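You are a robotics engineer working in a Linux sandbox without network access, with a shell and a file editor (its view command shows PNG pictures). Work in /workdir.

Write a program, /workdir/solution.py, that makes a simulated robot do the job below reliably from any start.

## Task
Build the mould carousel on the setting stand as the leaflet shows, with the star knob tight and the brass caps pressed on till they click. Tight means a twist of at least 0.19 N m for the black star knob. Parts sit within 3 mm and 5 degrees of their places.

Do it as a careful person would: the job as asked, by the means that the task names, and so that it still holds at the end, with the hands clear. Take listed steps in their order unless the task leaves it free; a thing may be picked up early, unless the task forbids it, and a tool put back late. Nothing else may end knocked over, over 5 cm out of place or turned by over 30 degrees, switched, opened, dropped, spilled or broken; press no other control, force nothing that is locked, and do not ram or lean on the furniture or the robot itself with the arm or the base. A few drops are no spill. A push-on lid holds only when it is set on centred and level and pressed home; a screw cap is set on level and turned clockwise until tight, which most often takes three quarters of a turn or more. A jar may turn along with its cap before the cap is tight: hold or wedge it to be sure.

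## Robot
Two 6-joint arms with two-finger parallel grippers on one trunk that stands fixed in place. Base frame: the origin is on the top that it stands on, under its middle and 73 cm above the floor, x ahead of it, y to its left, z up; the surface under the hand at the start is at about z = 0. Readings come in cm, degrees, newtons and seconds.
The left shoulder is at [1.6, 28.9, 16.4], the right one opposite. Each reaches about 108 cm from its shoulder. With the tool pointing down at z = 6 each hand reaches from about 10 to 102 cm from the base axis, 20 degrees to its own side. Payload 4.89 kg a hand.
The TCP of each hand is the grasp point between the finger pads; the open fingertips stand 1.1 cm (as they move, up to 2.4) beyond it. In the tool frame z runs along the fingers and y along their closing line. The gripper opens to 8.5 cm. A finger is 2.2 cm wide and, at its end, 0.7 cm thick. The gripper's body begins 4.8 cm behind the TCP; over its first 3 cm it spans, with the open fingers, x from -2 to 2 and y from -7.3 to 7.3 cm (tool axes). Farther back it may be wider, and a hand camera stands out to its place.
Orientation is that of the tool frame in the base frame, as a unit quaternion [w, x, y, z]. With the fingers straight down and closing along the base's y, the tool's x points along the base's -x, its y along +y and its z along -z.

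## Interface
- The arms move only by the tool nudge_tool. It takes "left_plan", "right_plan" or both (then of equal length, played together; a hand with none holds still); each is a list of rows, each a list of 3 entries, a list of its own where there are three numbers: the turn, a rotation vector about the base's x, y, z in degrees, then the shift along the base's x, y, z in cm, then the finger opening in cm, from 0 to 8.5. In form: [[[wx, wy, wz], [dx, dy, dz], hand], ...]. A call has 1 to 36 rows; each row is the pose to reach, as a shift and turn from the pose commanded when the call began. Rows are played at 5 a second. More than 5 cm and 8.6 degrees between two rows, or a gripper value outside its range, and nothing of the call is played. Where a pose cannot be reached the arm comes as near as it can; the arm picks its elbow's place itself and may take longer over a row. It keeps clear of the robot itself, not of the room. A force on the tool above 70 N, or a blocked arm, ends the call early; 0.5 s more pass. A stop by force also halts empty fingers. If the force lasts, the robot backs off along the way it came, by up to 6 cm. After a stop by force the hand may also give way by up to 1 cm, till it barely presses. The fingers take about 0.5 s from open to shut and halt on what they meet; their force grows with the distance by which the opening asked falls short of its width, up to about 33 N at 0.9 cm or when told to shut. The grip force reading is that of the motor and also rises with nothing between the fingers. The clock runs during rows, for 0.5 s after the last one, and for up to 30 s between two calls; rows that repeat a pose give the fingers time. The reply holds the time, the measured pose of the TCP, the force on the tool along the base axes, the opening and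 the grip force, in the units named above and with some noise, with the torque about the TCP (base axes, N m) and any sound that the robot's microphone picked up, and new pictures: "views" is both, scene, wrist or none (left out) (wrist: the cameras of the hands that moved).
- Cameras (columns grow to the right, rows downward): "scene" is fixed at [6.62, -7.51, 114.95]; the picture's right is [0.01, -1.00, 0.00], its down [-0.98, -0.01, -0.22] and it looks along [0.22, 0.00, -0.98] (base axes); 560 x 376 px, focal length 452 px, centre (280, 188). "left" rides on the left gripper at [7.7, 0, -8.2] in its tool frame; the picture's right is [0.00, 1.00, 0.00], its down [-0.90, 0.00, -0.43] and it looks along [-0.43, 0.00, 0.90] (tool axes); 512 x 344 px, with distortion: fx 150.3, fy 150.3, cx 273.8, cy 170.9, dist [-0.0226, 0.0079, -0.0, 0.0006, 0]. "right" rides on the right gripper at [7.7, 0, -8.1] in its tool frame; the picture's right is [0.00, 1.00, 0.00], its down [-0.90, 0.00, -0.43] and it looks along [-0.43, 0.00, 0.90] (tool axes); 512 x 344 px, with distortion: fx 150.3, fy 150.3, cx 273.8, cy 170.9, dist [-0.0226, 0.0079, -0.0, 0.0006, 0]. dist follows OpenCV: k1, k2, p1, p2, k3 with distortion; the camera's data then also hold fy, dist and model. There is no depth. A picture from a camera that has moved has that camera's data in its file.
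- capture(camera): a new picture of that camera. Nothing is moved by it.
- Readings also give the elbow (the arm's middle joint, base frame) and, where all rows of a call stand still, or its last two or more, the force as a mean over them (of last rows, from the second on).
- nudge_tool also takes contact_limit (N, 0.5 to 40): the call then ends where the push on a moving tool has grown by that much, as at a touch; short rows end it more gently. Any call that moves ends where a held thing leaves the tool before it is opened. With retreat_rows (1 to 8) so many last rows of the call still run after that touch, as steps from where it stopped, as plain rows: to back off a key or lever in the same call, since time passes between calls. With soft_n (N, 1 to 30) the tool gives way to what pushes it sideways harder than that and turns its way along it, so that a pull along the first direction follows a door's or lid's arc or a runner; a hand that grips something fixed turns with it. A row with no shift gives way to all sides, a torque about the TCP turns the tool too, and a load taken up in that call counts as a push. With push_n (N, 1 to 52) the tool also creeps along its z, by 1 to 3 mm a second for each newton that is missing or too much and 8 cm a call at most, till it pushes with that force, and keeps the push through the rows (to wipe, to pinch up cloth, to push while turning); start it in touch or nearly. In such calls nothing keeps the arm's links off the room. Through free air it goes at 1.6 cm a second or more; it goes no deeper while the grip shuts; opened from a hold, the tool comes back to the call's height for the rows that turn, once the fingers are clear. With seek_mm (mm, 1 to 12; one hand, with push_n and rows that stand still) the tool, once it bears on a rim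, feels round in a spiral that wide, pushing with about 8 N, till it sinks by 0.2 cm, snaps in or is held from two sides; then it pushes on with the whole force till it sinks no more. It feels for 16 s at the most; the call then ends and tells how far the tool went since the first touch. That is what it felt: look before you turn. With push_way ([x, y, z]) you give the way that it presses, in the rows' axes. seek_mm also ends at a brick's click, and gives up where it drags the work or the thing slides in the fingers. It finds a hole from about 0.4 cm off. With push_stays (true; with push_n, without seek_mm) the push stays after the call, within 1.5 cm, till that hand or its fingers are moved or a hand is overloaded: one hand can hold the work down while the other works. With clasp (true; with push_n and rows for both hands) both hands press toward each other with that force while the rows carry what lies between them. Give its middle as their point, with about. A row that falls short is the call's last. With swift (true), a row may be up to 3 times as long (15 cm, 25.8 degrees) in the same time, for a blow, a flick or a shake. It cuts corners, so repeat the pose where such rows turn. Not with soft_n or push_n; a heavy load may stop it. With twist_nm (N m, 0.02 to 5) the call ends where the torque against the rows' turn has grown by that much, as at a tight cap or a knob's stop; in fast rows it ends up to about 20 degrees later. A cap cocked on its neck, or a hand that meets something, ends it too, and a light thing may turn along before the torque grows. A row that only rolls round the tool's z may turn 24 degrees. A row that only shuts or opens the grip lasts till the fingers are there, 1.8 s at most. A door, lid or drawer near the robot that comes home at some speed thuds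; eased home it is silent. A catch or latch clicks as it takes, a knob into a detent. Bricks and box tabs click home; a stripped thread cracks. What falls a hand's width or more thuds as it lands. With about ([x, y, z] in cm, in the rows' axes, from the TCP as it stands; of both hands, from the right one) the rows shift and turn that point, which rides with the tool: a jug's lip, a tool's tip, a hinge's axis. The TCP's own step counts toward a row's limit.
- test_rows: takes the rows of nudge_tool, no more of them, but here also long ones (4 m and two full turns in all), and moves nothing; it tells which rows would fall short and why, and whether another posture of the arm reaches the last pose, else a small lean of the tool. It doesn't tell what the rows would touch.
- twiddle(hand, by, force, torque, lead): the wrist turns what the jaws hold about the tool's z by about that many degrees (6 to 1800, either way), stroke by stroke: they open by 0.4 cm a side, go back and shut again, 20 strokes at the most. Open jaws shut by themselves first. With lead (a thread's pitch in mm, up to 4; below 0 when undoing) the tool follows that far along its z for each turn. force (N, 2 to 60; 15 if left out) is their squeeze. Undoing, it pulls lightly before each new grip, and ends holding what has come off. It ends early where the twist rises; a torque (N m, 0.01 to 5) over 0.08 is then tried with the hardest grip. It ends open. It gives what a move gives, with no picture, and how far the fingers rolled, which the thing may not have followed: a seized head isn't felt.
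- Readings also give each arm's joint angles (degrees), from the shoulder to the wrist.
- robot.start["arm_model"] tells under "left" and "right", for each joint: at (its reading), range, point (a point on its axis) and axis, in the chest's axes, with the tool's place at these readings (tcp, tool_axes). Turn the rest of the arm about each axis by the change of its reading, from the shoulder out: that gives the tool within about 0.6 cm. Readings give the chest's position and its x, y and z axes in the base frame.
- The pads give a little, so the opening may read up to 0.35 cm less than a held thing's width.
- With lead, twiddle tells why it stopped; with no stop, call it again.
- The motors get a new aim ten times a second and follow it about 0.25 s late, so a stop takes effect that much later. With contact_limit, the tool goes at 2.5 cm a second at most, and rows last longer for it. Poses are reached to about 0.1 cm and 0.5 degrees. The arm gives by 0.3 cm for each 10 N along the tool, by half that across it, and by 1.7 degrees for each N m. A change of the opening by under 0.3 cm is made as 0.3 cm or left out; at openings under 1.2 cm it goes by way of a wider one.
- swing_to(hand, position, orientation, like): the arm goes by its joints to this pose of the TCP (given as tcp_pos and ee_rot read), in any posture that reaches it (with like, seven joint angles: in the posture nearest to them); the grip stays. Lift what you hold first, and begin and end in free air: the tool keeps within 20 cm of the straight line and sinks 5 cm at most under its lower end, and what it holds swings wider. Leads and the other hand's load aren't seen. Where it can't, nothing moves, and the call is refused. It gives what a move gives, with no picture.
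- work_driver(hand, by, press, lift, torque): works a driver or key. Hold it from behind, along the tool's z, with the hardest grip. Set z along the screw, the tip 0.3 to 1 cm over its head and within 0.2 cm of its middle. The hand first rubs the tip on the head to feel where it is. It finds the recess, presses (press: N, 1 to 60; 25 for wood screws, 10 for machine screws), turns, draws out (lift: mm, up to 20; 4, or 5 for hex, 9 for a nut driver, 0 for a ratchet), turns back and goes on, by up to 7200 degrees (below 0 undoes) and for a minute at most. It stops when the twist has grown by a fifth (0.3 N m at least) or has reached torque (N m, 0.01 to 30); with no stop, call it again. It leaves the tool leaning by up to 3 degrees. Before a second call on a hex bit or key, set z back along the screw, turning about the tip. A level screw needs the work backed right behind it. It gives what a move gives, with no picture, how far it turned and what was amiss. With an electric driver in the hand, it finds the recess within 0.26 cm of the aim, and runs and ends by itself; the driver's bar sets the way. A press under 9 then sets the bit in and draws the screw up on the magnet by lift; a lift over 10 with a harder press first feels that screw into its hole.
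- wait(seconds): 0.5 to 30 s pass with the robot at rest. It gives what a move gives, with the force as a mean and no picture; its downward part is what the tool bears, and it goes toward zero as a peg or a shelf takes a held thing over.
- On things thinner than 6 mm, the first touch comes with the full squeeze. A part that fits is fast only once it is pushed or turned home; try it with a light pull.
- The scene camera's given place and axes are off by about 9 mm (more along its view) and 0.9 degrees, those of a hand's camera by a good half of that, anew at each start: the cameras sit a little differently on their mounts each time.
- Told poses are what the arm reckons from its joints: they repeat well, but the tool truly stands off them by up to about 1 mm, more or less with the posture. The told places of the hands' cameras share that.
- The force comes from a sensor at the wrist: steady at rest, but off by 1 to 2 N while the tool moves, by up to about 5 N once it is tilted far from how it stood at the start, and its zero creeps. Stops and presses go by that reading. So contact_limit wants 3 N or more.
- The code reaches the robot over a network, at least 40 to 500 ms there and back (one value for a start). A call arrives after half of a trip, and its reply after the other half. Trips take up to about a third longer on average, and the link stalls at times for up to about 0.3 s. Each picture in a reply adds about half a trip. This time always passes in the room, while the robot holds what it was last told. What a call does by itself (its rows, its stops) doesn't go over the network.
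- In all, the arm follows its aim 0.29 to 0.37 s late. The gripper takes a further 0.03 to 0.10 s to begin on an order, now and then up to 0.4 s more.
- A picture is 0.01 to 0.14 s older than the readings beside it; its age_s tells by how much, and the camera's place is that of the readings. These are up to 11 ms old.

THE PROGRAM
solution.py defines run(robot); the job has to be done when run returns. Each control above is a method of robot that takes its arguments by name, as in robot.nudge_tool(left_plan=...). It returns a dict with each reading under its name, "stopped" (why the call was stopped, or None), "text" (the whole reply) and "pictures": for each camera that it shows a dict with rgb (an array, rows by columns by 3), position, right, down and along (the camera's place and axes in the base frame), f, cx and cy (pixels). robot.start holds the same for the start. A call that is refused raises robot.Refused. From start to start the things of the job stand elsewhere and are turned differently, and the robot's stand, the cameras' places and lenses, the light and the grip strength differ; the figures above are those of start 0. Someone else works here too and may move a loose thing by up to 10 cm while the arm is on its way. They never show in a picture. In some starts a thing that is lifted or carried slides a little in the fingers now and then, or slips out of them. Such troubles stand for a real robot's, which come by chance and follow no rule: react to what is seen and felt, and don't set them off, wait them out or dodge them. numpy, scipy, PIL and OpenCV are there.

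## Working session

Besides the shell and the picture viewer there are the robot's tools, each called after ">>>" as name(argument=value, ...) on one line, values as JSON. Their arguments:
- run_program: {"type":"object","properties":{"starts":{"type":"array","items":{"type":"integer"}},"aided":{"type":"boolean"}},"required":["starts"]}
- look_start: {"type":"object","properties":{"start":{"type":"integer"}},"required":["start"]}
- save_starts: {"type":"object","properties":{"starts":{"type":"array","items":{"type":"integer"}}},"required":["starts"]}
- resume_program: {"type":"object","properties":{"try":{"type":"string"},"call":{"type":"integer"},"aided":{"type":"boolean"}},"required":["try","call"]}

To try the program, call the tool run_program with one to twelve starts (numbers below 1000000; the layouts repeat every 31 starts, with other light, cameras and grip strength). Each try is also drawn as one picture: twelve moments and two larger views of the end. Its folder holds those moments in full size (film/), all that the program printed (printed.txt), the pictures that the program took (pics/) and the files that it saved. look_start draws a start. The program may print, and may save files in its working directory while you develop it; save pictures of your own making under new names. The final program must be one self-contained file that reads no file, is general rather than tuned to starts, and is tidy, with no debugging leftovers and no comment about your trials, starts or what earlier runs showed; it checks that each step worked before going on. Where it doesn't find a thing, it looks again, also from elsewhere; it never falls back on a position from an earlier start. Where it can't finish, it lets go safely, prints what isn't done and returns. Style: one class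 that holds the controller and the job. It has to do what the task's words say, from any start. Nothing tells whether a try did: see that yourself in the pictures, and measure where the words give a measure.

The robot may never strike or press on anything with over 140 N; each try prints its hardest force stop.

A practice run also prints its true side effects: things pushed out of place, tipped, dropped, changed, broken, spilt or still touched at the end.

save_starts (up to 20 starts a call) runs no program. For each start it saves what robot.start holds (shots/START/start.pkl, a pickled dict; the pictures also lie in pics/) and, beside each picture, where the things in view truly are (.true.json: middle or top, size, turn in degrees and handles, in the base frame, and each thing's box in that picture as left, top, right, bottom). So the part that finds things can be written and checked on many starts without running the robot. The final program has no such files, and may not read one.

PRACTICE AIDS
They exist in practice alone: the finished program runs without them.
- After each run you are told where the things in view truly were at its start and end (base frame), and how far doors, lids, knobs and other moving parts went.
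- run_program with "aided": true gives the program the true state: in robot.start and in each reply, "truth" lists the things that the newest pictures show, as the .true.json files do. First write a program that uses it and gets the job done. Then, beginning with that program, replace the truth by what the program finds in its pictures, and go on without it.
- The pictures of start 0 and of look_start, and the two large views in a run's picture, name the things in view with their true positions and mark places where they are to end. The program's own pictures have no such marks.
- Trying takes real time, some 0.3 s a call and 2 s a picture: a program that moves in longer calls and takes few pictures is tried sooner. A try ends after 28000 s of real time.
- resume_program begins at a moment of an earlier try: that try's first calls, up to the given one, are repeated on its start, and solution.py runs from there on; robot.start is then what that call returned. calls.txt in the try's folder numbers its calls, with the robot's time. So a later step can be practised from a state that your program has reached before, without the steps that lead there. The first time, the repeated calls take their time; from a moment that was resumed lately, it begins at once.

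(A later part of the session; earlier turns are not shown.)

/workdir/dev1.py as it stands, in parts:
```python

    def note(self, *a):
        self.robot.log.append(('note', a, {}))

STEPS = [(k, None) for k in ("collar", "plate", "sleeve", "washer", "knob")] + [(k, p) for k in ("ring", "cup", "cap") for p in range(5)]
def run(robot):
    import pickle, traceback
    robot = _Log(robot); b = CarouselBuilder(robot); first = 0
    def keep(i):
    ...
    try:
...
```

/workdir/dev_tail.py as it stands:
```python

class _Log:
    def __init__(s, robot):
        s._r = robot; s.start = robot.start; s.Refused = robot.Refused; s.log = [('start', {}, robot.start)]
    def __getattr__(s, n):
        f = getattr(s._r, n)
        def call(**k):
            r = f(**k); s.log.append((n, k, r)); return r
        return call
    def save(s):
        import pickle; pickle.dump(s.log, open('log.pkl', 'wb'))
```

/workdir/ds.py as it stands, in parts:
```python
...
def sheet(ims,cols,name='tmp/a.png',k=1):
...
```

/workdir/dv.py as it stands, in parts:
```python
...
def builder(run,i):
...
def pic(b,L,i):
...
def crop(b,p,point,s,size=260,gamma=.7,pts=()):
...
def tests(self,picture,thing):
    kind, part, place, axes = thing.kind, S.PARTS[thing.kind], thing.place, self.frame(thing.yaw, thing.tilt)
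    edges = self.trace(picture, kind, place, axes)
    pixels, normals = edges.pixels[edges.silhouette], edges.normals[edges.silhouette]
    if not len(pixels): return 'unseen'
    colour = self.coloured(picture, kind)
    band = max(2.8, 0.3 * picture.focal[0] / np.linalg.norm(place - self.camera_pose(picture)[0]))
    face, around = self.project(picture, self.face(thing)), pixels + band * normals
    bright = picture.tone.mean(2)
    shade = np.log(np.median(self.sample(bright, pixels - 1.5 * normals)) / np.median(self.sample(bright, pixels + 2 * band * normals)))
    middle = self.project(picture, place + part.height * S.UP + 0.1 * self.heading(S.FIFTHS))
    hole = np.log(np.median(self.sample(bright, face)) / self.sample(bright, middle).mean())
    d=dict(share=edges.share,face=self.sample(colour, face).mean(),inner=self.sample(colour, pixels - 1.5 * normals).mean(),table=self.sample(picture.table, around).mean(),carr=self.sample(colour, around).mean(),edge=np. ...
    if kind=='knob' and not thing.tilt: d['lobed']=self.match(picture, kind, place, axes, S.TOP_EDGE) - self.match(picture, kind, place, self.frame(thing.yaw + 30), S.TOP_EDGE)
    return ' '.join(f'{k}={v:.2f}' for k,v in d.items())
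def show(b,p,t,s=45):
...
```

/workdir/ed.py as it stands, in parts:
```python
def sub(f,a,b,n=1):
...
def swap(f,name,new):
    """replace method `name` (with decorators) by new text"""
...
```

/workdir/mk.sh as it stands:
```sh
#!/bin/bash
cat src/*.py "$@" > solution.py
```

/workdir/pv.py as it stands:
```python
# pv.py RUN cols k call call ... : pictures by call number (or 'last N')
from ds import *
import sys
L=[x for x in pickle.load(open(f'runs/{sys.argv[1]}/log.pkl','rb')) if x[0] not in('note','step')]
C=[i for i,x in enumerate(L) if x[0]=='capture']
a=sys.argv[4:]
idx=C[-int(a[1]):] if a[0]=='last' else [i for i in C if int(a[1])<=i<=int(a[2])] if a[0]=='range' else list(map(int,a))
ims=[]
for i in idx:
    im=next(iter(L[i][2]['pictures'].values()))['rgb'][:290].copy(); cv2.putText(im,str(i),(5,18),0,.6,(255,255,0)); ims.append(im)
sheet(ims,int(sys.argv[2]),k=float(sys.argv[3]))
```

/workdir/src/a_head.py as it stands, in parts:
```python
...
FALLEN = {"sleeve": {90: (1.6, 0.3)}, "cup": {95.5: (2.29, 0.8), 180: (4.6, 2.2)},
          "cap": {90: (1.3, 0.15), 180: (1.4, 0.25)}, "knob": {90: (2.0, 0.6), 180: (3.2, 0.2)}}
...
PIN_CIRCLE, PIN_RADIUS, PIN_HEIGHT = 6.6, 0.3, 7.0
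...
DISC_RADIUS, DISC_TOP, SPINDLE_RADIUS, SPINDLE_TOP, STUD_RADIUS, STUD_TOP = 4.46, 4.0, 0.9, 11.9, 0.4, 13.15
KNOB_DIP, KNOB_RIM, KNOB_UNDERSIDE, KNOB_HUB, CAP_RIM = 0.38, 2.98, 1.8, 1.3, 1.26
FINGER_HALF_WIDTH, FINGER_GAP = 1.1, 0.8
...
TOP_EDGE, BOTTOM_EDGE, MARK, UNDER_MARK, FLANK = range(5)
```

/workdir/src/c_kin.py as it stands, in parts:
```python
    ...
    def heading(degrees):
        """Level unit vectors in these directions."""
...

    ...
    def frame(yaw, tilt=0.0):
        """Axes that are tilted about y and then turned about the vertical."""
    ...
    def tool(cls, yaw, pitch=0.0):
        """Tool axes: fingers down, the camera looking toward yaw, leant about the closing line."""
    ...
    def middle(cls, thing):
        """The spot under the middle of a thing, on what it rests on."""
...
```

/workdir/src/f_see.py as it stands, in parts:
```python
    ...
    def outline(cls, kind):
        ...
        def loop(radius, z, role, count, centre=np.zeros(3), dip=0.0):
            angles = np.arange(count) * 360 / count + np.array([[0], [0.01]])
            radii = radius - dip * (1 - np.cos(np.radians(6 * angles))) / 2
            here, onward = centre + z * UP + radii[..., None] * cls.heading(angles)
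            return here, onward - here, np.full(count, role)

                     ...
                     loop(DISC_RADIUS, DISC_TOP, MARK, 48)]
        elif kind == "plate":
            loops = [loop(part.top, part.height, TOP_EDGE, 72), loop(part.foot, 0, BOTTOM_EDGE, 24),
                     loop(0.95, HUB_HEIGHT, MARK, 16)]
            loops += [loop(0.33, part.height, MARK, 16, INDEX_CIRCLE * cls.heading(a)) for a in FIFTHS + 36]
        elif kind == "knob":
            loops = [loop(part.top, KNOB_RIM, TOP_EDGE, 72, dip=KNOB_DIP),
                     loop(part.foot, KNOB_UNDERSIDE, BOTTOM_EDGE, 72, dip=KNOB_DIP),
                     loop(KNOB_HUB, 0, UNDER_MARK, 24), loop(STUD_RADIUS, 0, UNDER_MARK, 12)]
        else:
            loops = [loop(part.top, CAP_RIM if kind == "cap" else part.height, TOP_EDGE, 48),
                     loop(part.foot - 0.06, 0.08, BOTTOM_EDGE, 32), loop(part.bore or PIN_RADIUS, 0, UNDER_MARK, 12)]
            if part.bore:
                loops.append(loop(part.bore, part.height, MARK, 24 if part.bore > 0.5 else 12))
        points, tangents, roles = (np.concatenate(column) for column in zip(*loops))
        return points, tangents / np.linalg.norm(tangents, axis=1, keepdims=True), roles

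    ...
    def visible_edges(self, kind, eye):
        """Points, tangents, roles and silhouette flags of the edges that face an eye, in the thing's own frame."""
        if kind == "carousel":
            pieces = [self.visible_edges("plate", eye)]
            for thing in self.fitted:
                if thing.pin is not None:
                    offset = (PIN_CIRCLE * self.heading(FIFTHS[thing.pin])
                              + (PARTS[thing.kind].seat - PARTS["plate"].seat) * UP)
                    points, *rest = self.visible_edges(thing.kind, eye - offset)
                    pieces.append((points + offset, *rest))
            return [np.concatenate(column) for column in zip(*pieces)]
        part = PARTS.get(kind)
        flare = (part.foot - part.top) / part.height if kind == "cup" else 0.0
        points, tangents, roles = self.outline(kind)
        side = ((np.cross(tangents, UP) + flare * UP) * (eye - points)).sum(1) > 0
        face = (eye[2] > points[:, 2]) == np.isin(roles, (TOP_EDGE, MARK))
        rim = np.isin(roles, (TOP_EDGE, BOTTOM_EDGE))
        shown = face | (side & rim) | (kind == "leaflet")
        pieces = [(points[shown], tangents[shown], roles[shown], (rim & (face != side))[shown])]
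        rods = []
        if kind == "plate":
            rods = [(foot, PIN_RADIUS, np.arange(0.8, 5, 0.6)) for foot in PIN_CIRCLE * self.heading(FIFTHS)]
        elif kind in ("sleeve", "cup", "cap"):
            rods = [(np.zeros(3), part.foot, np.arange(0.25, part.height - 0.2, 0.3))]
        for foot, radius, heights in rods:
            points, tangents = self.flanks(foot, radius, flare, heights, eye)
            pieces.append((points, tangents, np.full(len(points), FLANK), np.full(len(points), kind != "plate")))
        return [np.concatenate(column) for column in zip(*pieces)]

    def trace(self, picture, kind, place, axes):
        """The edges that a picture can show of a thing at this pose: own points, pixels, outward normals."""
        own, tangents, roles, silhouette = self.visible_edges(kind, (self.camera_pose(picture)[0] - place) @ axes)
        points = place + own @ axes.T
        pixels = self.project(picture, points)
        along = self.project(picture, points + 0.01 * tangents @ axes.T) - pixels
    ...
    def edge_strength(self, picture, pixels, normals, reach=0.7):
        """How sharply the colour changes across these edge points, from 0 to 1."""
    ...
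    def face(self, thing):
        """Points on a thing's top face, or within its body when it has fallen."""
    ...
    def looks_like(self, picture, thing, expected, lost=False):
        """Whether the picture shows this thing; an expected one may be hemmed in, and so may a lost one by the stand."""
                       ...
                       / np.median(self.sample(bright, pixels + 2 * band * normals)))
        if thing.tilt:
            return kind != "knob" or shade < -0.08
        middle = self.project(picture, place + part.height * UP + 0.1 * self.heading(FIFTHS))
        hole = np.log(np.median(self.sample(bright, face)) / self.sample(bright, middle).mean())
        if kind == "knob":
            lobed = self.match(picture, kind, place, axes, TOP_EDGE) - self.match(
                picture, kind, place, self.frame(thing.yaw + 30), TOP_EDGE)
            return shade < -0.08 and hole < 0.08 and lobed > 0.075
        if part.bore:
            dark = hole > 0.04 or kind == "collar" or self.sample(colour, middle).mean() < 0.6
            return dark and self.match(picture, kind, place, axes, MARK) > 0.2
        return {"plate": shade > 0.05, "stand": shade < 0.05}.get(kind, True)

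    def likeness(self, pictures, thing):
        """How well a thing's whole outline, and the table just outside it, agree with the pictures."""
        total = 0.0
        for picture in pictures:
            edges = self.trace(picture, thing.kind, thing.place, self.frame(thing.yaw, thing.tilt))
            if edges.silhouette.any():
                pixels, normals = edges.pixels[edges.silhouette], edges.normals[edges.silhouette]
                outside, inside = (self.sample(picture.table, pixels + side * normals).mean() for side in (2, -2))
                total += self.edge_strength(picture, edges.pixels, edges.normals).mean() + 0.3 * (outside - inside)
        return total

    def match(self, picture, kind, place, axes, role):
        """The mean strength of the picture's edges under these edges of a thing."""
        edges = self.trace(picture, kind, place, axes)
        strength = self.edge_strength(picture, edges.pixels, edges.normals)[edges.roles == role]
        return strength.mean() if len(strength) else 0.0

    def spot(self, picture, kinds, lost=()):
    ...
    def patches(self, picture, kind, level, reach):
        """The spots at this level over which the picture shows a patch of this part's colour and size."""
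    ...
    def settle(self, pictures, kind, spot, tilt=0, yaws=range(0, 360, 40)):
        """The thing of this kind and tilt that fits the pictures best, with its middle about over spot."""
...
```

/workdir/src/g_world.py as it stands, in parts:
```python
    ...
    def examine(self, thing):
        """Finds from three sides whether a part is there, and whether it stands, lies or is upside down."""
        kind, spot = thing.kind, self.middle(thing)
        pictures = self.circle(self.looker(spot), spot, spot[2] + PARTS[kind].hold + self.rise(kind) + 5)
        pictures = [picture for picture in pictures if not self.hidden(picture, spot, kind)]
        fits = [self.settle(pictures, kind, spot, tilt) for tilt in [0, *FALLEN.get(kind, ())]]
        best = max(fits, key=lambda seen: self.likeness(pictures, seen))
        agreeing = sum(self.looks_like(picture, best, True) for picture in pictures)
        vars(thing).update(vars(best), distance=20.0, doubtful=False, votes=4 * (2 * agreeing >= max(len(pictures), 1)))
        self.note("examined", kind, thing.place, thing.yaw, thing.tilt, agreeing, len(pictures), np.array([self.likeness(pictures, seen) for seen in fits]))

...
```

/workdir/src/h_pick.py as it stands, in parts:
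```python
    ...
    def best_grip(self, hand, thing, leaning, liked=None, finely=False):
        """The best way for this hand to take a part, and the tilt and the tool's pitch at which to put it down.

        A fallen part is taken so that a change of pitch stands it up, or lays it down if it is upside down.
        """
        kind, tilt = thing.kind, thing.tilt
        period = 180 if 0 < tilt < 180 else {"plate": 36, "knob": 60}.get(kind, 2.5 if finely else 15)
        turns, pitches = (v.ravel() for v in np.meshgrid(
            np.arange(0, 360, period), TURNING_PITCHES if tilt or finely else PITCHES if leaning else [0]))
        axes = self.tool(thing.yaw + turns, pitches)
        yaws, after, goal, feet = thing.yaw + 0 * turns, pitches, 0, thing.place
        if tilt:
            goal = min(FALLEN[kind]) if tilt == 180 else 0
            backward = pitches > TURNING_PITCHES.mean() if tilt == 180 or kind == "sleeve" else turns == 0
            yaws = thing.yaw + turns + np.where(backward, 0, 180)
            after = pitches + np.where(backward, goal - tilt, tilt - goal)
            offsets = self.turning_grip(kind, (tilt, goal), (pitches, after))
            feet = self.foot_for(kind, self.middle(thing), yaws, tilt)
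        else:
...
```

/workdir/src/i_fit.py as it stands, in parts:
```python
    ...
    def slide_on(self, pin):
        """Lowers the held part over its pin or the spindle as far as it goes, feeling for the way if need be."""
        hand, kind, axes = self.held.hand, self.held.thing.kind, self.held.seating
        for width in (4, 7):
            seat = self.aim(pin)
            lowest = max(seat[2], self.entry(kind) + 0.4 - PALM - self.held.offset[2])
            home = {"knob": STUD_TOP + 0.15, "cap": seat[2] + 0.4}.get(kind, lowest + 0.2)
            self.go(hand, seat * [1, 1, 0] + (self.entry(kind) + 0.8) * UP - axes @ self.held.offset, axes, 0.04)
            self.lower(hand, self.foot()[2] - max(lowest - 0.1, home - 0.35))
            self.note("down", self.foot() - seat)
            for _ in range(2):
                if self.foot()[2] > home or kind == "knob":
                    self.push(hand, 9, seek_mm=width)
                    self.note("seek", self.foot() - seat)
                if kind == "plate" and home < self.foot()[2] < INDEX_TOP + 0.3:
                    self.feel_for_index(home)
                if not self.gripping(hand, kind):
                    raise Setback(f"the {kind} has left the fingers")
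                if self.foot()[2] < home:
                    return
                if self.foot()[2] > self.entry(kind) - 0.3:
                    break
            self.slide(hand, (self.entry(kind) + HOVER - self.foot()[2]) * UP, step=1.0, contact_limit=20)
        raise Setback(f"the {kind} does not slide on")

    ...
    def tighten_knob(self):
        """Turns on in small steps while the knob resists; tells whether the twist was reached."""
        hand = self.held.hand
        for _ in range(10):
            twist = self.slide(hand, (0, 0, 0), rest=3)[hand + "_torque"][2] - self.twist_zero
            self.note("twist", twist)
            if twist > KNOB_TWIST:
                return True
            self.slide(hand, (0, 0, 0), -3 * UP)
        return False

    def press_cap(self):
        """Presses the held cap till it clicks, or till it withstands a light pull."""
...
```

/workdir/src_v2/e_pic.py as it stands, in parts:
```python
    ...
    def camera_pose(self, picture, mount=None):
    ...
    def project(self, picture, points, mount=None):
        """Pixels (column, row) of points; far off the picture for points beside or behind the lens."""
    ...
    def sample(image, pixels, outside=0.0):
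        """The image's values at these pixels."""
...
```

View /workdir/tmp/a.png

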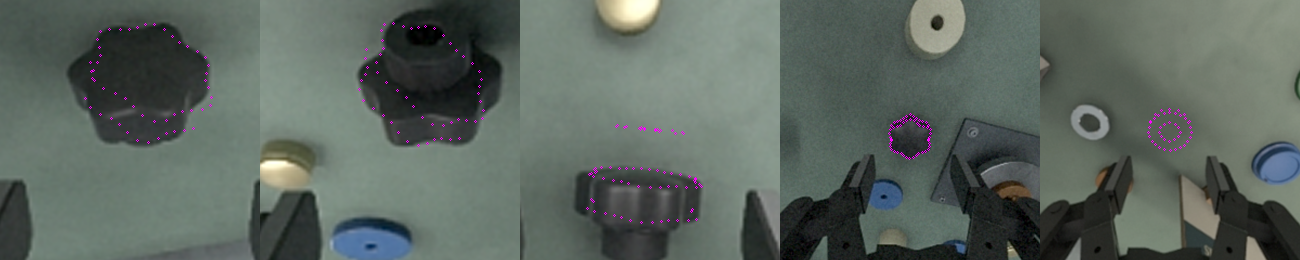

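```bash
cd /workdir && cat > tmp/p.py <<'E'
from ed import *
sub('f_see','radii = radius - dip * (1 - np.cos(np.radians(6 * angles))) / 2','radii = radius - dip * (1 + np.cos(np.radians(6 * angles))) / 2')
sub('f_see','loop(KNOB_HUB, 0, UNDER_MARK, 24), loop(STUD_RADIUS','loop(KNOB_HUB, 0, BOTTOM_EDGE, 36), loop(STUD_RADIUS')
sub('f_see','''            rods = [(np.zeros(3), part.foot, np.arange(0.25, part.height - 0.2, 0.3))]
''','''            rods = [(np.zeros(3), part.foot, np.arange(0.25, part.height - 0.2, 0.3))]
        elif kind == "knob":
            rods = [(np.zeros(3), KNOB_HUB, np.arange(0.15, KNOB_UNDERSIDE, 0.15)),
                    (np.zeros(3), part.foot - 0.05, np.arange(KNOB_UNDERSIDE + 0.15, KNOB_RIM, 0.2))]
''')
sub('f_see','''np.full(len(points), kind != "plate")))
        return [np.concatenate(column) for column in zip(*pieces)]
''','''np.full(len(points), kind != "plate")))
        points, *rest = (np.concatenate(column) for column in zip(*pieces))
        shown = np.ones(len(points), bool)
        if kind == "knob" and eye[2] > KNOB_RIM:
            under = np.maximum(KNOB_UNDERSIDE - points[:, 2:], 0) / (eye[2] - points[:, 2:])
            shown = (under[:, 0] == 0) | (np.hypot(*(points + under * (eye - points)).T[:2]) > part.foot)
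        return [column[shown] for column in (points, *rest)]
''')
sub('h_pick','''        axes = self.tool(thing.yaw + turns, pitches)
''','''        axes = self.tool(thing.yaw + turns + 30 * (period == 60), pitches)
''')
E
python3 tmp/p.py; ./mk.sh dev1.py dev_tail.py; cat > t_q.py <<'E'
from dv import *
ims=[]
b,L=builder('021_start19',4)
for I,pl in (((227,229,231),[49.7,-19.44,0]),((245,247,249),[55,-42,0]),((256,258,260),[52.8,-41.7,0]),((275,277,279),[54,-45,0])):
    P=[pic(b,L,i) for i in I]
    fits=[b.settle(P,'knob',np.array(pl,float),t) for t in (0,90,180)]; print([round(b.likeness(P,f),2) for f in fits]); s=fits[1]
    fl=b.settle(P,'knob',b.middle(s),90,[s.yaw+180]); print(s.place,s.yaw,'flip',b.likeness(P,fl))
    for p in P: print('  ',b.looks_like(p,s,True),b.looks_like(p,s,False,True),tests(b,p,s)); ims.append(show(b,p,s,30))
    j={227:234,245:251,256:262,275:282}[I[0]]
    p=pic(b,L,j); s=b.settle([p],'knob',b.middle(s),90,[s.yaw]); print(j,s.place,s.yaw,b.looks_like(p,s,True),tests(b,p,s)); ims.append(show(b,p,s))
sheet(ims,8,k=.8)
E
python3 t_q.py
```

```text
[np.float32(1.05), np.float32(1.64), np.float32(1.03)]
[ 49.64 -19.39   2.  ] 123.52010312499999 flip 0.9962532
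   True True share=1.00 face=1.00 inner=0.69 table=0.82 carr=0.18 edge=0.42 shade=-0.36 hole=-0.40 g=-0.12 b=-0.05 lev=32.23
   True True share=1.00 face=1.00 inner=0.50 table=0.85 carr=0.15 edge=0.52 shade=-0.34 hole=-0.14 g=-0.12 b=-0.03 lev=47.40
   True True share=1.00 face=0.71 inner=0.61 table=0.92 carr=0.06 edge=0.42 shade=-0.45 hole=-0.71 g=-0.09 b=-0.05 lev=18.37
234 [ 49.68 -19.46   2.  ] 127.75513749999999 True share=1.00 face=0.99 inner=0.44 table=0.80 carr=0.20 edge=0.46 shade=-0.33 hole=-0.17 g=-0.12 b=-0.03 lev=39.41
[np.float32(1.1), np.float32(1.49), np.float32(1.15)]
[ 56.02 -42.8    2.  ] 159.273278125 flip 1.0535474
   True True share=1.00 face=1.00 inner=0.63 table=0.87 carr=0.13 edge=0.28 shade=-0.34 hole=-0.22 g=-0.11 b=-0.00 lev=34.29
   True False share=1.00 face=0.71 inner=0.41 table=0.90 carr=0.10 edge=0.51 shade=-0.44 hole=-0.52 g=-0.08 b=-0.01 lev=26.35
   True False share=1.00 face=0.63 inner=0.39 table=0.71 carr=0.13 edge=0.34 shade=-0.59 hole=-0.51 g=-0.08 b=0.03 lev=12.50
251 [ 56.22 -42.83   2.  ] 162.612465625 False share=1.00 face=0.16 inner=0.33 table=0.95 carr=0.05 edge=0.56 shade=-0.50 hole=-0.72 g=-0.03 b=-0.02 lev=20.73
[np.float32(1.09), np.float32(1.42), np.float32(1.09)]
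[ 55.91 -42.9    2.  ] 153.6683875 flip 0.91116095
   True True share=1.00 face=1.00 inner=0.62 table=0.83 carr=0.17 edge=0.28 shade=-0.34 hole=-0.24 g=-0.12 b=-0.03 lev=32.42
   False False share=1.00 face=0.52 inner=0.34 table=0.88 carr=0.12 edge=0.48 shade=-0.44 hole=-0.58 g=-0.06 b=0.00 lev=25.15
   True False share=1.00 face=0.83 inner=0.39 table=0.79 carr=0.11 edge=0.40 shade=-0.54 hole=-0.26 g=-0.09 b=0.01 lev=18.76
262 [ 55.92 -42.75   2.  ] 159.41599062499998 True share=1.00 face=1.00 inner=0.40 table=0.89 carr=0.11 edge=0.48 shade=-0.36 hole=0.06 g=-0.13 b=-0.04 lev=53.20
[np.float32(1.21), np.float32(1.25), np.float32(1.02)]
[ 54.18 -43.82   2.  ] -34.711784375000015 flip 0.9242259
   True True share=1.00 face=1.00 inner=0.62 table=0.81 carr=0.19 edge=0.27 shade=-0.34 hole=-0.00 g=-0.13 b=-0.04 lev=75.19
   True False share=1.00 face=0.66 inner=0.36 table=0.92 carr=0.08 edge=0.34 shade=-0.43 hole=-0.03 g=-0.10 b=0.03 lev=27.39
   True False share=1.00 face=0.73 inner=0.36 table=0.91 carr=0.09 edge=0.40 shade=-0.27 hole=-0.77 g=-0.09 b=0.05 lev=22.00
282 [ 52.79 -44.97   2.  ] -6.63022812500002 False share=1.00 face=0.57 inner=0.19 table=0.80 carr=0.03 edge=0.32 shade=-0.53 hole=-0.90 g=-0.06 b=0.06 lev=15.34
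```

View /workdir/tmp/a.png

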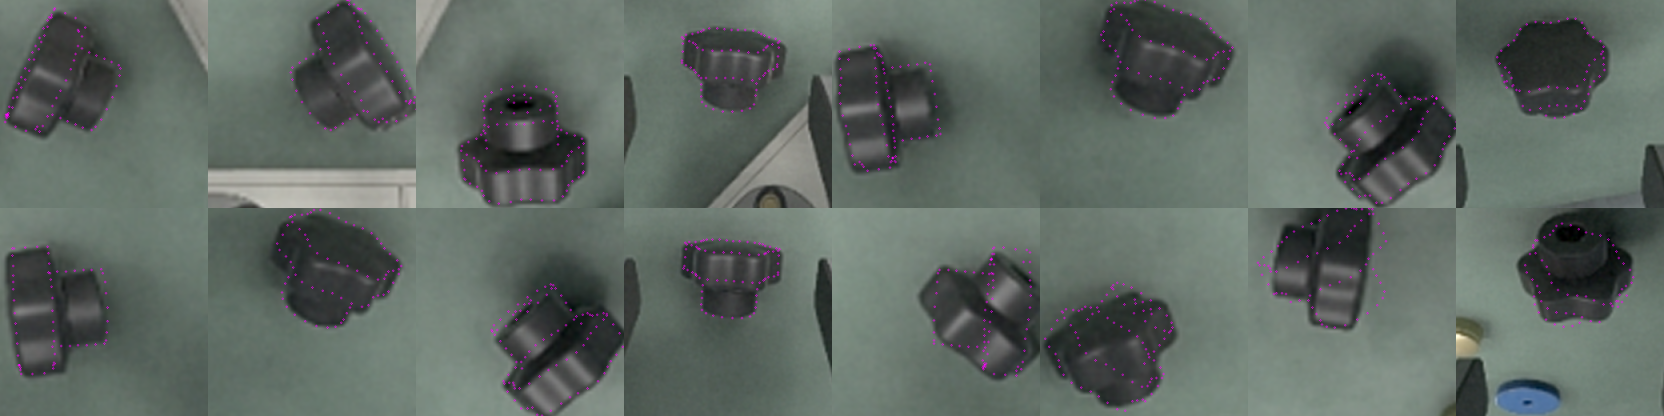

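```bash
cd /workdir && cat > tmp/p.py <<'E'
from ed import *
sub('f_see','''        face, around = self.project(picture, self.face(thing)), pixels + band * normals
''','''        face, around = self.project(picture, self.face(thing)), pixels + band * normals
        bright = picture.tone.mean(2)
        if kind == "knob":
            colour |= bright < 0.75 * np.median(self.sample(bright, around))
''')
sub('f_see','''            return False
        bright = picture.tone.mean(2)
''','''            return False
''')
sub('f_see','return shade < -0.08 and hole < 0.08 and lobed > 0.075','return shade < -0.08 and (expected or hole < 0.08) and lobed > 0.075')
sub('g_world','''        fits = [self.settle(pictures, kind, spot, tilt) for tilt in [0, *FALLEN.get(kind, ())]]
        best = max(fits, key=lambda seen: self.likeness(pictures, seen))
''','''        for _ in range(2):
            fits = [self.settle(pictures, kind, spot, tilt) for tilt in [0, *FALLEN.get(kind, ())]]
            best = max(fits, key=lambda seen: self.likeness(pictures, seen))
            if np.linalg.norm(self.middle(best) - spot) < 0.6:
                break
            spot = self.middle(best)
''')
E
python3 tmp/p.py; ./mk.sh dev1.py dev_tail.py; python3 lg.py 021_start14 n 745:880 | grep -v "slip\|aim\|down\|seen c\|press"; python3 lg.py 021_start18 n 616:720 | grep -v "slip\|aim\|down\|seen c\|press";  python3 lg.py 021_start19 n 800:840 | grep -v "slip\|aim\|down\|seen c\|press"
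```

```text
  n examined cap [ 35.18 -23.96   1.3 ] -138.5 90 3 3 [1.14 1.88 1.19]
  n SETBACK the cap is not where it was seen
  n examined cap [ 34.65 -24.83   1.3 ] 69.77 90 3 3 [0.7  1.27 0.7 ]
  n SETBACK the cap is not where it was seen
  n examined cap [ 33.97 -24.61   1.3 ] 28.17 90 3 3 [1.16 1.58 1.2 ]
  n examined cap [ 34.99 -23.84   1.4 ] -0.0 180 3 3 [2.19 1.6  2.28]
  n examined cap [ 34.92 -23.85   1.3 ] -39.56 90 3 3 [1.08 1.92 1.34]
  n SETBACK the cap is not where it was seen
  n examined cap [ 35.27 -24.18   1.4 ] -0.0 180 2 3 [1.2  1.24 1.25]
  n examined cap [ 37.9  -24.03   0.  ] -0.0 0 3 3 [2.29 1.59 2.01]
  s 19 ('cap', 4) 868
  n SETBACK the fingers met something on the way to the cap
  n STAGED cap [-0.41 15.97 15.12]
  n SETBACK staged drop
  n examined cap [45.73 -2.27  1.4 ] -0.0 180 3 3 [2.03 1.61 2.16]
  n examined cap [40.25  2.39  1.3 ] -59.1 90 3 3 [1.15 1.74 1.29]
  n examined cap [40.94  1.27  1.4 ] -0.0 180 3 3 [2.05 1.57 2.16]
  n examined cap [40.24  2.37  1.3 ] -59.99 90 3 3 [1.16 1.7  1.21]
  n SETBACK the cap is not where it was seen
  n examined cap [41.09  1.61  1.3 ] 145.38 90 3 3 [0.61 1.21 0.88]
  n SETBACK the cap is not where it was seen
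  n SETBACK the cap is not where it was seen
  n examined cap [40.21  2.35  1.3 ] -59.59 90 3 3 [1.17 1.7  1.28]
  n examined cap [40.93  1.28  1.4 ] -0.0 180 3 3 [2.01 1.51 2.16]
  n examined cap [41.99  7.    1.3 ] 48.23 90 2 3 [0.58 1.15 0.68]
  n SETBACK the cap is not where it was seen
  n examined cap [42.7   6.45  1.3 ] 66.68 90 3 3 [1.17 1.35 1.16]
```

```bash
cd /workdir && cat > t_q.py <<'E'
from dv import *
ims=[]
for run,st,lo,hi,pt in (('021_start14',18,745,868,[35,-24,.7]),('021_start18',18,628,760,[40.7,1.6,.7])):
    b,L=builder(run,st)
    for i in range(lo,hi):
        if L[i][0]=='capture':
            p=pic(b,L,i)
            if np.linalg.norm(b.camera_pose(p)[0]-pt)<26:
                im=crop(b,p,pt,45,size=150); cv2.putText(im,str(i),(3,14),0,.5,(255,255,0)); ims.append(im)
print(len(ims)); sheet(ims,12,k=1)
E
python3 t_q.py
```

```text
75
```

View /workdir/tmp/a.png

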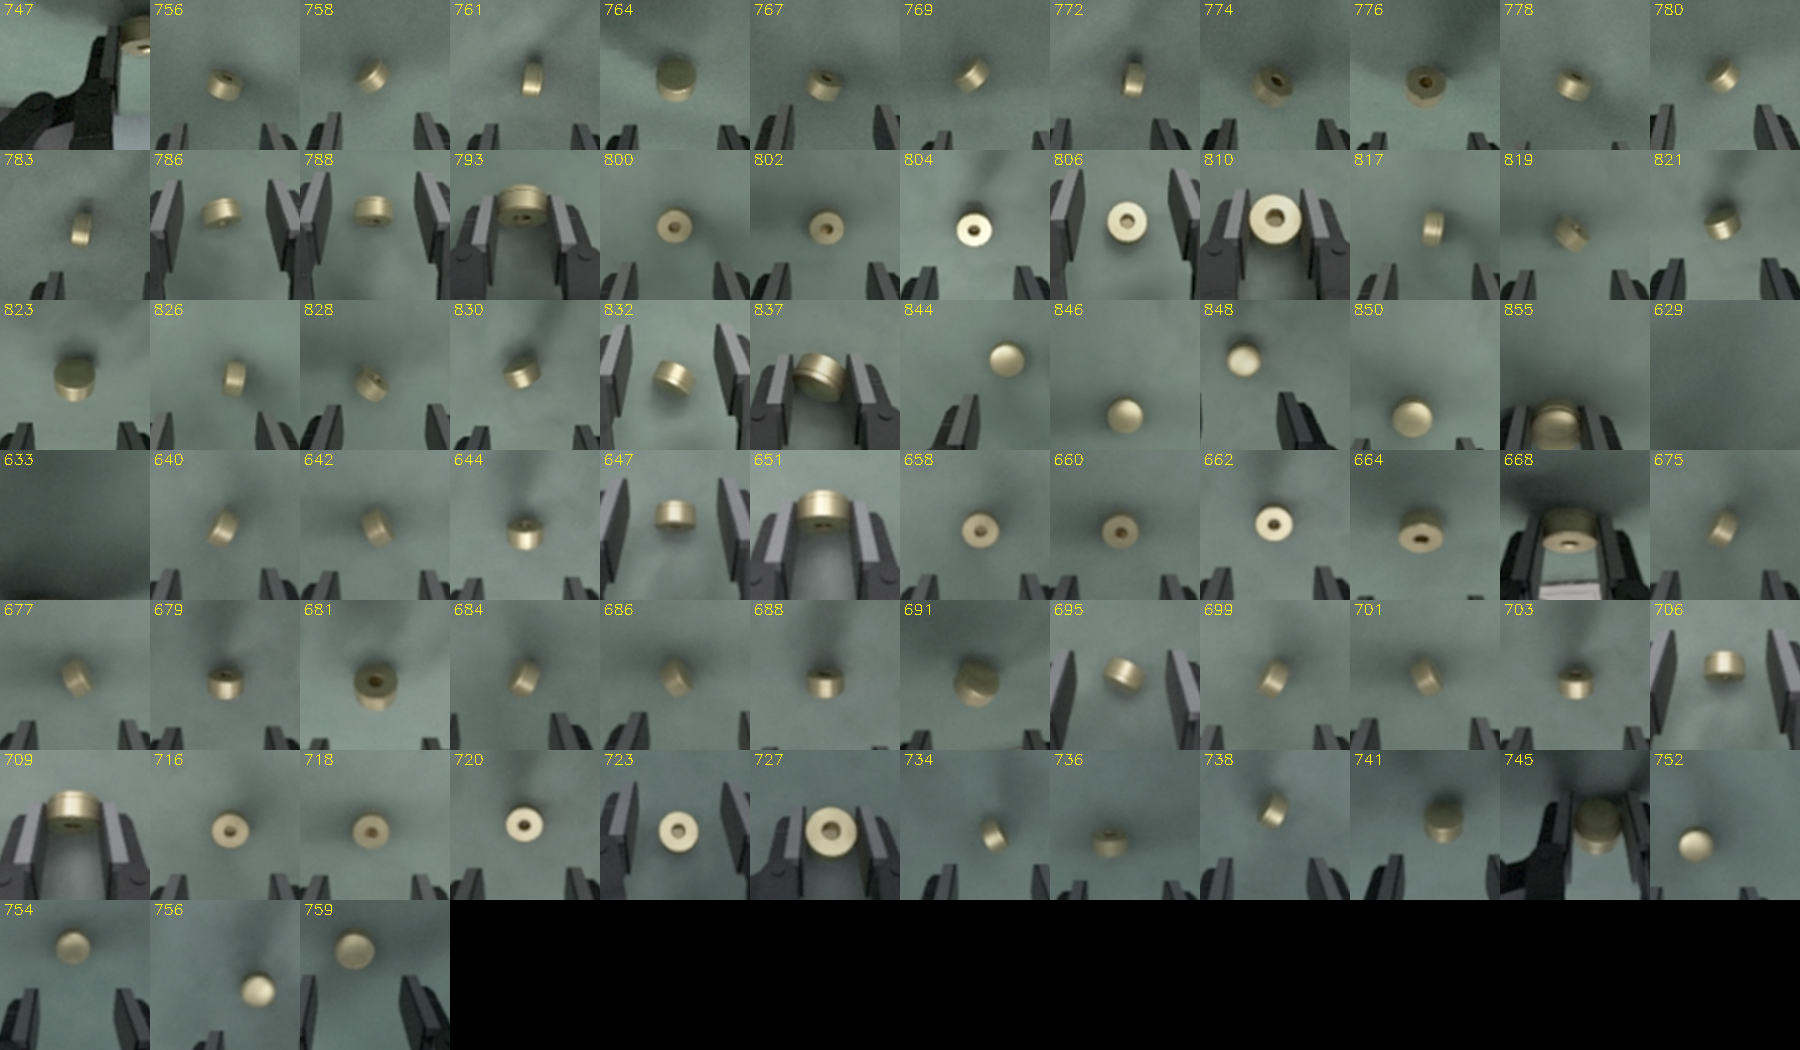

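```bash
cd /workdir && cat > tmp/p.py <<'E'
from ed import *
sub('f_see','''        if kind == "knob":
            colour |= bright < 0.75 * np.median(self.sample(bright, around))
''','''        if kind == "knob" or (expected and thing.tilt):
            colour |= bright < (0.86 if expected else 0.75) * np.median(self.sample(bright, around))
''')
sub('f_see','loop(part.bore or PIN_RADIUS, 0, UNDER_MARK, 12)]','loop(part.bore or CAP_SOCKET, 0, UNDER_MARK, 20)]')
sub('a_head','KNOB_HUB, CAP_RIM = 0.38, 2.98, 1.8, 1.3, 1.26','KNOB_HUB, CAP_RIM, CAP_SOCKET = 0.38, 2.98, 1.8, 1.3, 1.26, 0.39')
E
python3 tmp/p.py; ./mk.sh dev1.py dev_tail.py; cat > t_q.py <<'E'
from dv import *
import time
ims=[]; rng=np.random.default_rng(0)
for run,st,sets in (('021_start14',18,[((756,758,761),(34.66,-24.42),764),((767,769,772),(34.66,-24.42),774),((778,780,783),(34.66,-24.42),776),((817,819,821),(35.45,-24.3),823),((826,828,830),(35.45,-24.3),832)]),
   ('021_start18',18,[((640,642,644),(40.6,1.8),647),((675,677,679),(40.6,1.8),681),((684,686,688),(40.6,1.8),691),((734,736,738),(42.4,7.4),741)])):
    b,L=builder(run,st)
    for I,pt,j in sets:
        P=[pic(b,L,i) for i in I]; out=[]
        for k in range(3):
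            spot=np.array([*pt,0])+(k>0)*1.0*b.heading(rng.uniform(0,360))
            for _ in range(2):
                fits=[b.settle(P,'cap',spot,t) for t in (0,90,180)]; s=max(fits,key=lambda f:b.likeness(P,f))
                if np.linalg.norm(b.middle(s)-spot)<.6: break
                spot=b.middle(s)
            out.append(f'{s.tilt} {s.yaw%360:.0f} {b.likeness(P,s):.2f}')
            if k==0: s0=s; fl=b.settle(P,'cap',b.middle(s),90,[s.yaw+180]); out.append(f'(flip {b.likeness(P,fl):.2f})')
        p=pic(b,L,j); s=b.settle([p],'cap',b.middle(s0),90,[s0.yaw]); print(I[0],out,b.looks_like(p,s,True),tests(b,p,s)[:60])
        ims+=[show(b,q,s0,20) for q in P]+[show(b,p,s,25)]
sheet(ims,12,k=.6)
E
python3 t_q.py
```

```text
756 ['90 222 1.90', '(flip 1.77)', '90 222 1.90', '90 222 1.90'] True share=1.00 face=0.41 inner=0.73 table=1.00 carr=0.00 edge=0.
767 ['90 219 1.87', '(flip 1.81)', '90 219 1.87', '90 219 1.88'] True share=1.00 face=1.00 inner=0.98 table=1.00 carr=0.00 edge=0.
778 ['90 221 1.91', '(flip 1.76)', '90 221 1.90', '90 221 1.90'] True share=1.00 face=0.77 inner=1.00 table=1.00 carr=0.00 edge=0.
817 ['90 320 1.93', '(flip 1.79)', '90 320 1.94', '90 320 1.93'] True share=1.00 face=0.23 inner=0.72 table=1.00 carr=0.00 edge=0.
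826 ['90 319 1.88', '(flip 1.81)', '90 319 1.88', '90 319 1.88'] True share=1.00 face=1.00 inner=1.00 table=0.99 carr=0.00 edge=0.
640 ['90 301 1.73', '(flip 1.69)', '90 301 1.73', '90 301 1.73'] True share=1.00 face=1.00 inner=1.00 table=0.98 carr=0.01 edge=0.
675 ['90 301 1.70', '(flip 1.66)', '90 300 1.70', '90 301 1.70'] True share=1.00 face=0.65 inner=0.99 table=1.00 carr=0.00 edge=0.
684 ['90 299 1.69', '(flip 1.69)', '90 299 1.69', '90 299 1.69'] True share=1.00 face=0.66 inner=0.91 table=1.00 carr=0.00 edge=0.
734 ['90 156 0.15', '(flip 0.15)', '90 347 0.12', '90 164 0.13'] False share=1.00 face=0.00 inner=0.00 table=1.00 carr=0.00 edge=0.
```

View /workdir/tmp/a.png

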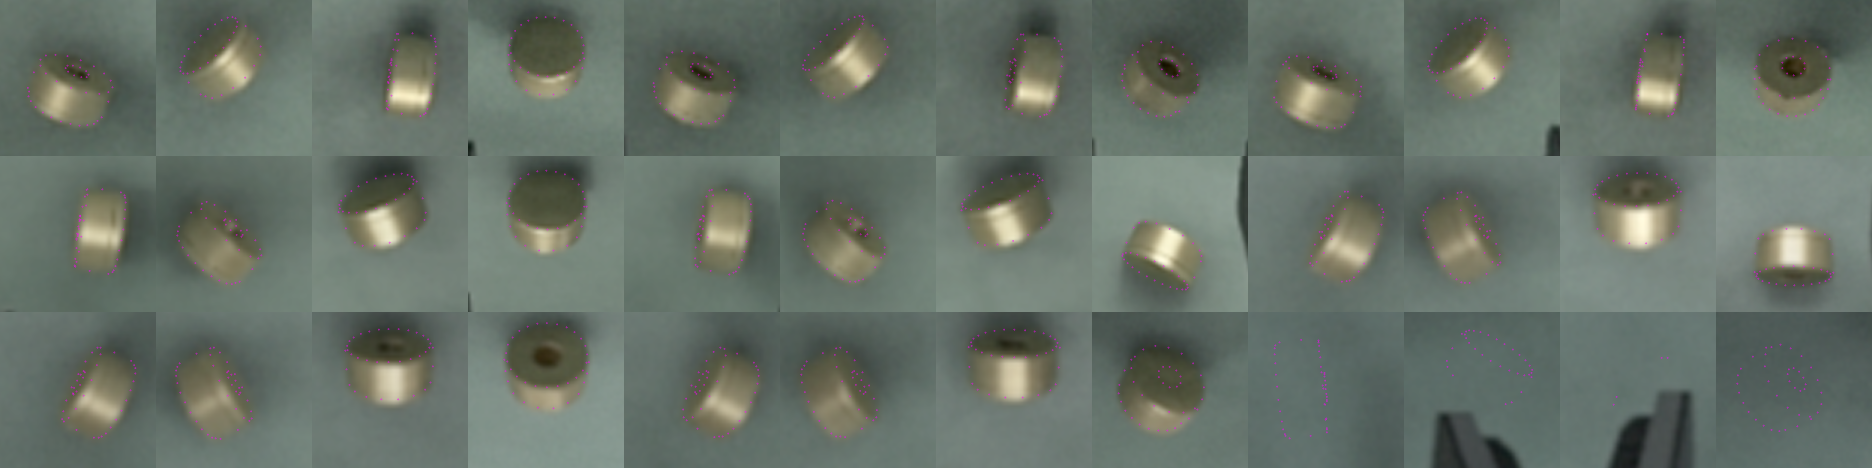

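```bash
cd /workdir && cat > tmp/p.py <<'E'
from ed import *
swap('f_see','likeness','''
    def likeness(self, pictures, thing):
        """How well a thing's outline, the table just outside it and a cap's dark socket agree with the pictures."""
        total, axes = 0.0, self.frame(thing.yaw, thing.tilt)
        for picture in pictures:
            edges = self.trace(picture, thing.kind, thing.place, axes)
            if edges.silhouette.any():
                pixels, normals = edges.pixels[edges.silhouette], edges.normals[edges.silhouette]
                outside, inside = (self.sample(picture.table, pixels + side * normals).mean() for side in (2, -2))
                total += self.edge_strength(picture, edges.pixels, edges.normals).mean() + 0.3 * (outside - inside)
            sight = thing.place - self.camera_pose(picture)[0]
            if thing.kind == "cap" and edges.share > 0.8 and sight @ axes[:, 2] > 0.12 * np.linalg.norm(sight):
                rings = thing.place + np.multiply.outer([0.2, 0.75], self.heading(np.arange(0, 360, 30.0))) @ axes.T
                socket, face = self.sample(picture.tone.mean(2), self.project(picture, rings))
                total += np.clip(np.log(np.median(face) / np.quantile(socket, 0.25)) - 0.03, -0.1, 0.2)
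        return total
''')
E
python3 tmp/p.py; ./mk.sh dev1.py dev_tail.py; sed -i 's/(42.4,7.4),741)/(40.9,0.6),741),((658,660,662),(40.9,1.3),664),((752,754,756),(43.4,2),759)/' t_q.py; python3 - <<'E'
import re
s=open('/workdir/t_q.py').read()
s=s.replace("out.append(f'(flip {b.likeness(P,fl):.2f})')","out.append(f'(flip {b.likeness(P,fl):.2f})'+str([round(float(b.likeness(P,f)),2) for f in fits]))")
s=s.replace("        P=[pic(b,L,i) for i in I]; out=[]","        P=[pic(b,L,i) for i in I]; out=[]\n        if I[0]>730 and st==18 and run[-2:]=='18': pt=min(b.patches(P[1],'cap',0.,30),key=lambda q:np.hypot(*(q[:2]-pt)))[:2]")
open('/workdir/t_q.py','w').write(s)
E
python3 t_q.py
```

```text
756 ['90 222 2.10', '(flip 1.76)[1.14, 2.1, 1.08]', '90 222 2.10', '90 222 2.10'] True share=1.00 face=0.41 inner=0.73 table=1.00 carr=0.00 edge=0.
767 ['90 219 2.20', '(flip 1.83)[1.14, 2.2, 1.16]', '90 219 2.19', '90 219 2.19'] True share=1.00 face=1.00 inner=0.98 table=1.00 carr=0.00 edge=0.
778 ['90 221 2.11', '(flip 1.75)[1.15, 2.11, 1.03]', '90 221 2.10', '90 221 2.10'] True share=1.00 face=0.77 inner=1.00 table=1.00 carr=0.00 edge=0.
817 ['90 320 1.97', '(flip 1.78)[1.26, 1.97, 1.1]', '90 320 1.97', '90 320 1.97'] True share=1.00 face=0.23 inner=0.72 table=1.00 carr=0.00 edge=0.
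826 ['90 319 1.94', '(flip 1.81)[1.26, 1.94, 1.06]', '90 319 1.92', '90 319 1.94'] True share=1.00 face=1.00 inner=1.00 table=0.99 carr=0.00 edge=0.
640 ['90 301 1.73', '(flip 1.59)[1.15, 1.73, 0.98]', '90 301 1.74', '90 301 1.74'] True share=1.00 face=1.00 inner=1.00 table=0.98 carr=0.01 edge=0.
675 ['90 114 1.78', '(flip 1.68)[1.16, 1.78, 0.98]', '90 121 1.77', '90 114 1.78'] True share=1.00 face=0.68 inner=0.96 table=1.00 carr=0.00 edge=0.
684 ['90 119 1.88', '(flip 1.69)[1.22, 1.88, 1.03]', '90 119 1.89', '90 119 1.88'] True share=1.00 face=0.42 inner=0.90 table=0.99 carr=0.00 edge=0.
734 ['90 1 1.83', '(flip 1.66)[1.15, 1.83, 1.02]', '90 1 1.83', '90 1 1.83'] True share=1.00 face=0.87 inner=0.91 table=1.00 carr=0.00 edge=0.
658 ['180 0 2.83', '(flip 1.66)[2.05, 1.7, 2.83]', '180 0 2.84', '180 0 2.84'] False share=1.00 face=0.63 inner=0.46 table=0.76 carr=0.17 edge=0.
752 ['0 0 2.15', '(flip 1.33)[2.15, 1.35, 1.83]', '0 0 2.14', '0 0 2.14'] True share=1.00 face=1.00 inner=1.00 table=0.84 carr=0.13 edge=0.
```

```bash
cd /workdir && python3 lg.py 021_start14 a 868:885 | cut -c1-220; python3 pv.py 021_start14 3 0.9 range 868 886
```

```text
  n seen cap right
  s 19 ('cap', 4) 868
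869 2195s r nudg 13 {} [ 51.92 -15.5    7.47] [-0.9 -0.4 -1.6] [ 0.07 -0.06 -0.04] 4.19 
871 2197s r nudg 2 {} [ 52.03 -15.51   7.53] [-0.7 -0.4 -1.4] [ 0.06 -0.04 -0.04] 4.19 
872 2201s r nudg 21 {'contact_limit': 5} [ 52.08 -15.51   3.61] [-1.1 -0.7 -1.3] [ 0.12 -0.12 -0.05] 4.19  17 : the force on the tool changed 
873 2203s r nudg 3 {} [ 52.03 -15.52   8.23] [-0.7 -0.8 -1.8] [ 0.14 -0.03 -0.05] 4.19 
  n SETBACK the fingers met something on the way to the cap
874 2208s r nudg 14 {} [ 50.97 -15.42   7.36] [ 0.3 -0.2 -0.6] [0.06 0.02 0.03] 4.16 
876 2214s r nudg 21 {'contact_limit': 5} [ 50.96 -15.45   2.79] [ 0.7 -0.3 -0.8] [0.09 0.04 0.02] 4.16 
877 2216s r nudg 2 {} [ 50.96 -15.46   2.8 ] [ 0.7  0.  -0.1] [ 0.05  0.06 -0.01] 2.59 
879 2218s r nudg 4 {} [ 50.99 -15.44   7.4 ] [ 0.7  0.  -1.4] [ 0.05  0.04 -0.04] 2.59 
880 2220s r nudg 6 {} [ 40.18 -20.48   7.47] [ 1.4  0.2 -1.3] [-0.01  0.16 -0.05] 2.59 
881 2225s r nudg 21 {'contact_limit': 5} [ 40.23 -20.49   2.8 ] [ 0.7  0.1 -0.2] [ 0.01  0.09 -0.01] 2.59  21 : the force on the tool changed 
882 2227s r nudg 2 {} [ 40.24 -20.49   2.8 ] [ 0.8  0.1 -0.7] [ 0.    0.1  -0.02] 3.81 
883 2228s r nudg 3 {} [ 40.22 -20.49   7.44] [ 0.9  0.1 -0.9] [-0.01  0.08 -0.04] 3.81 
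884 2232s r nudg 11 {} [ 41.06 -20.76   7.32] [-0.1 -0.7 -1.7] [ 0.12 -0.01 -0.05] 4.19 
```

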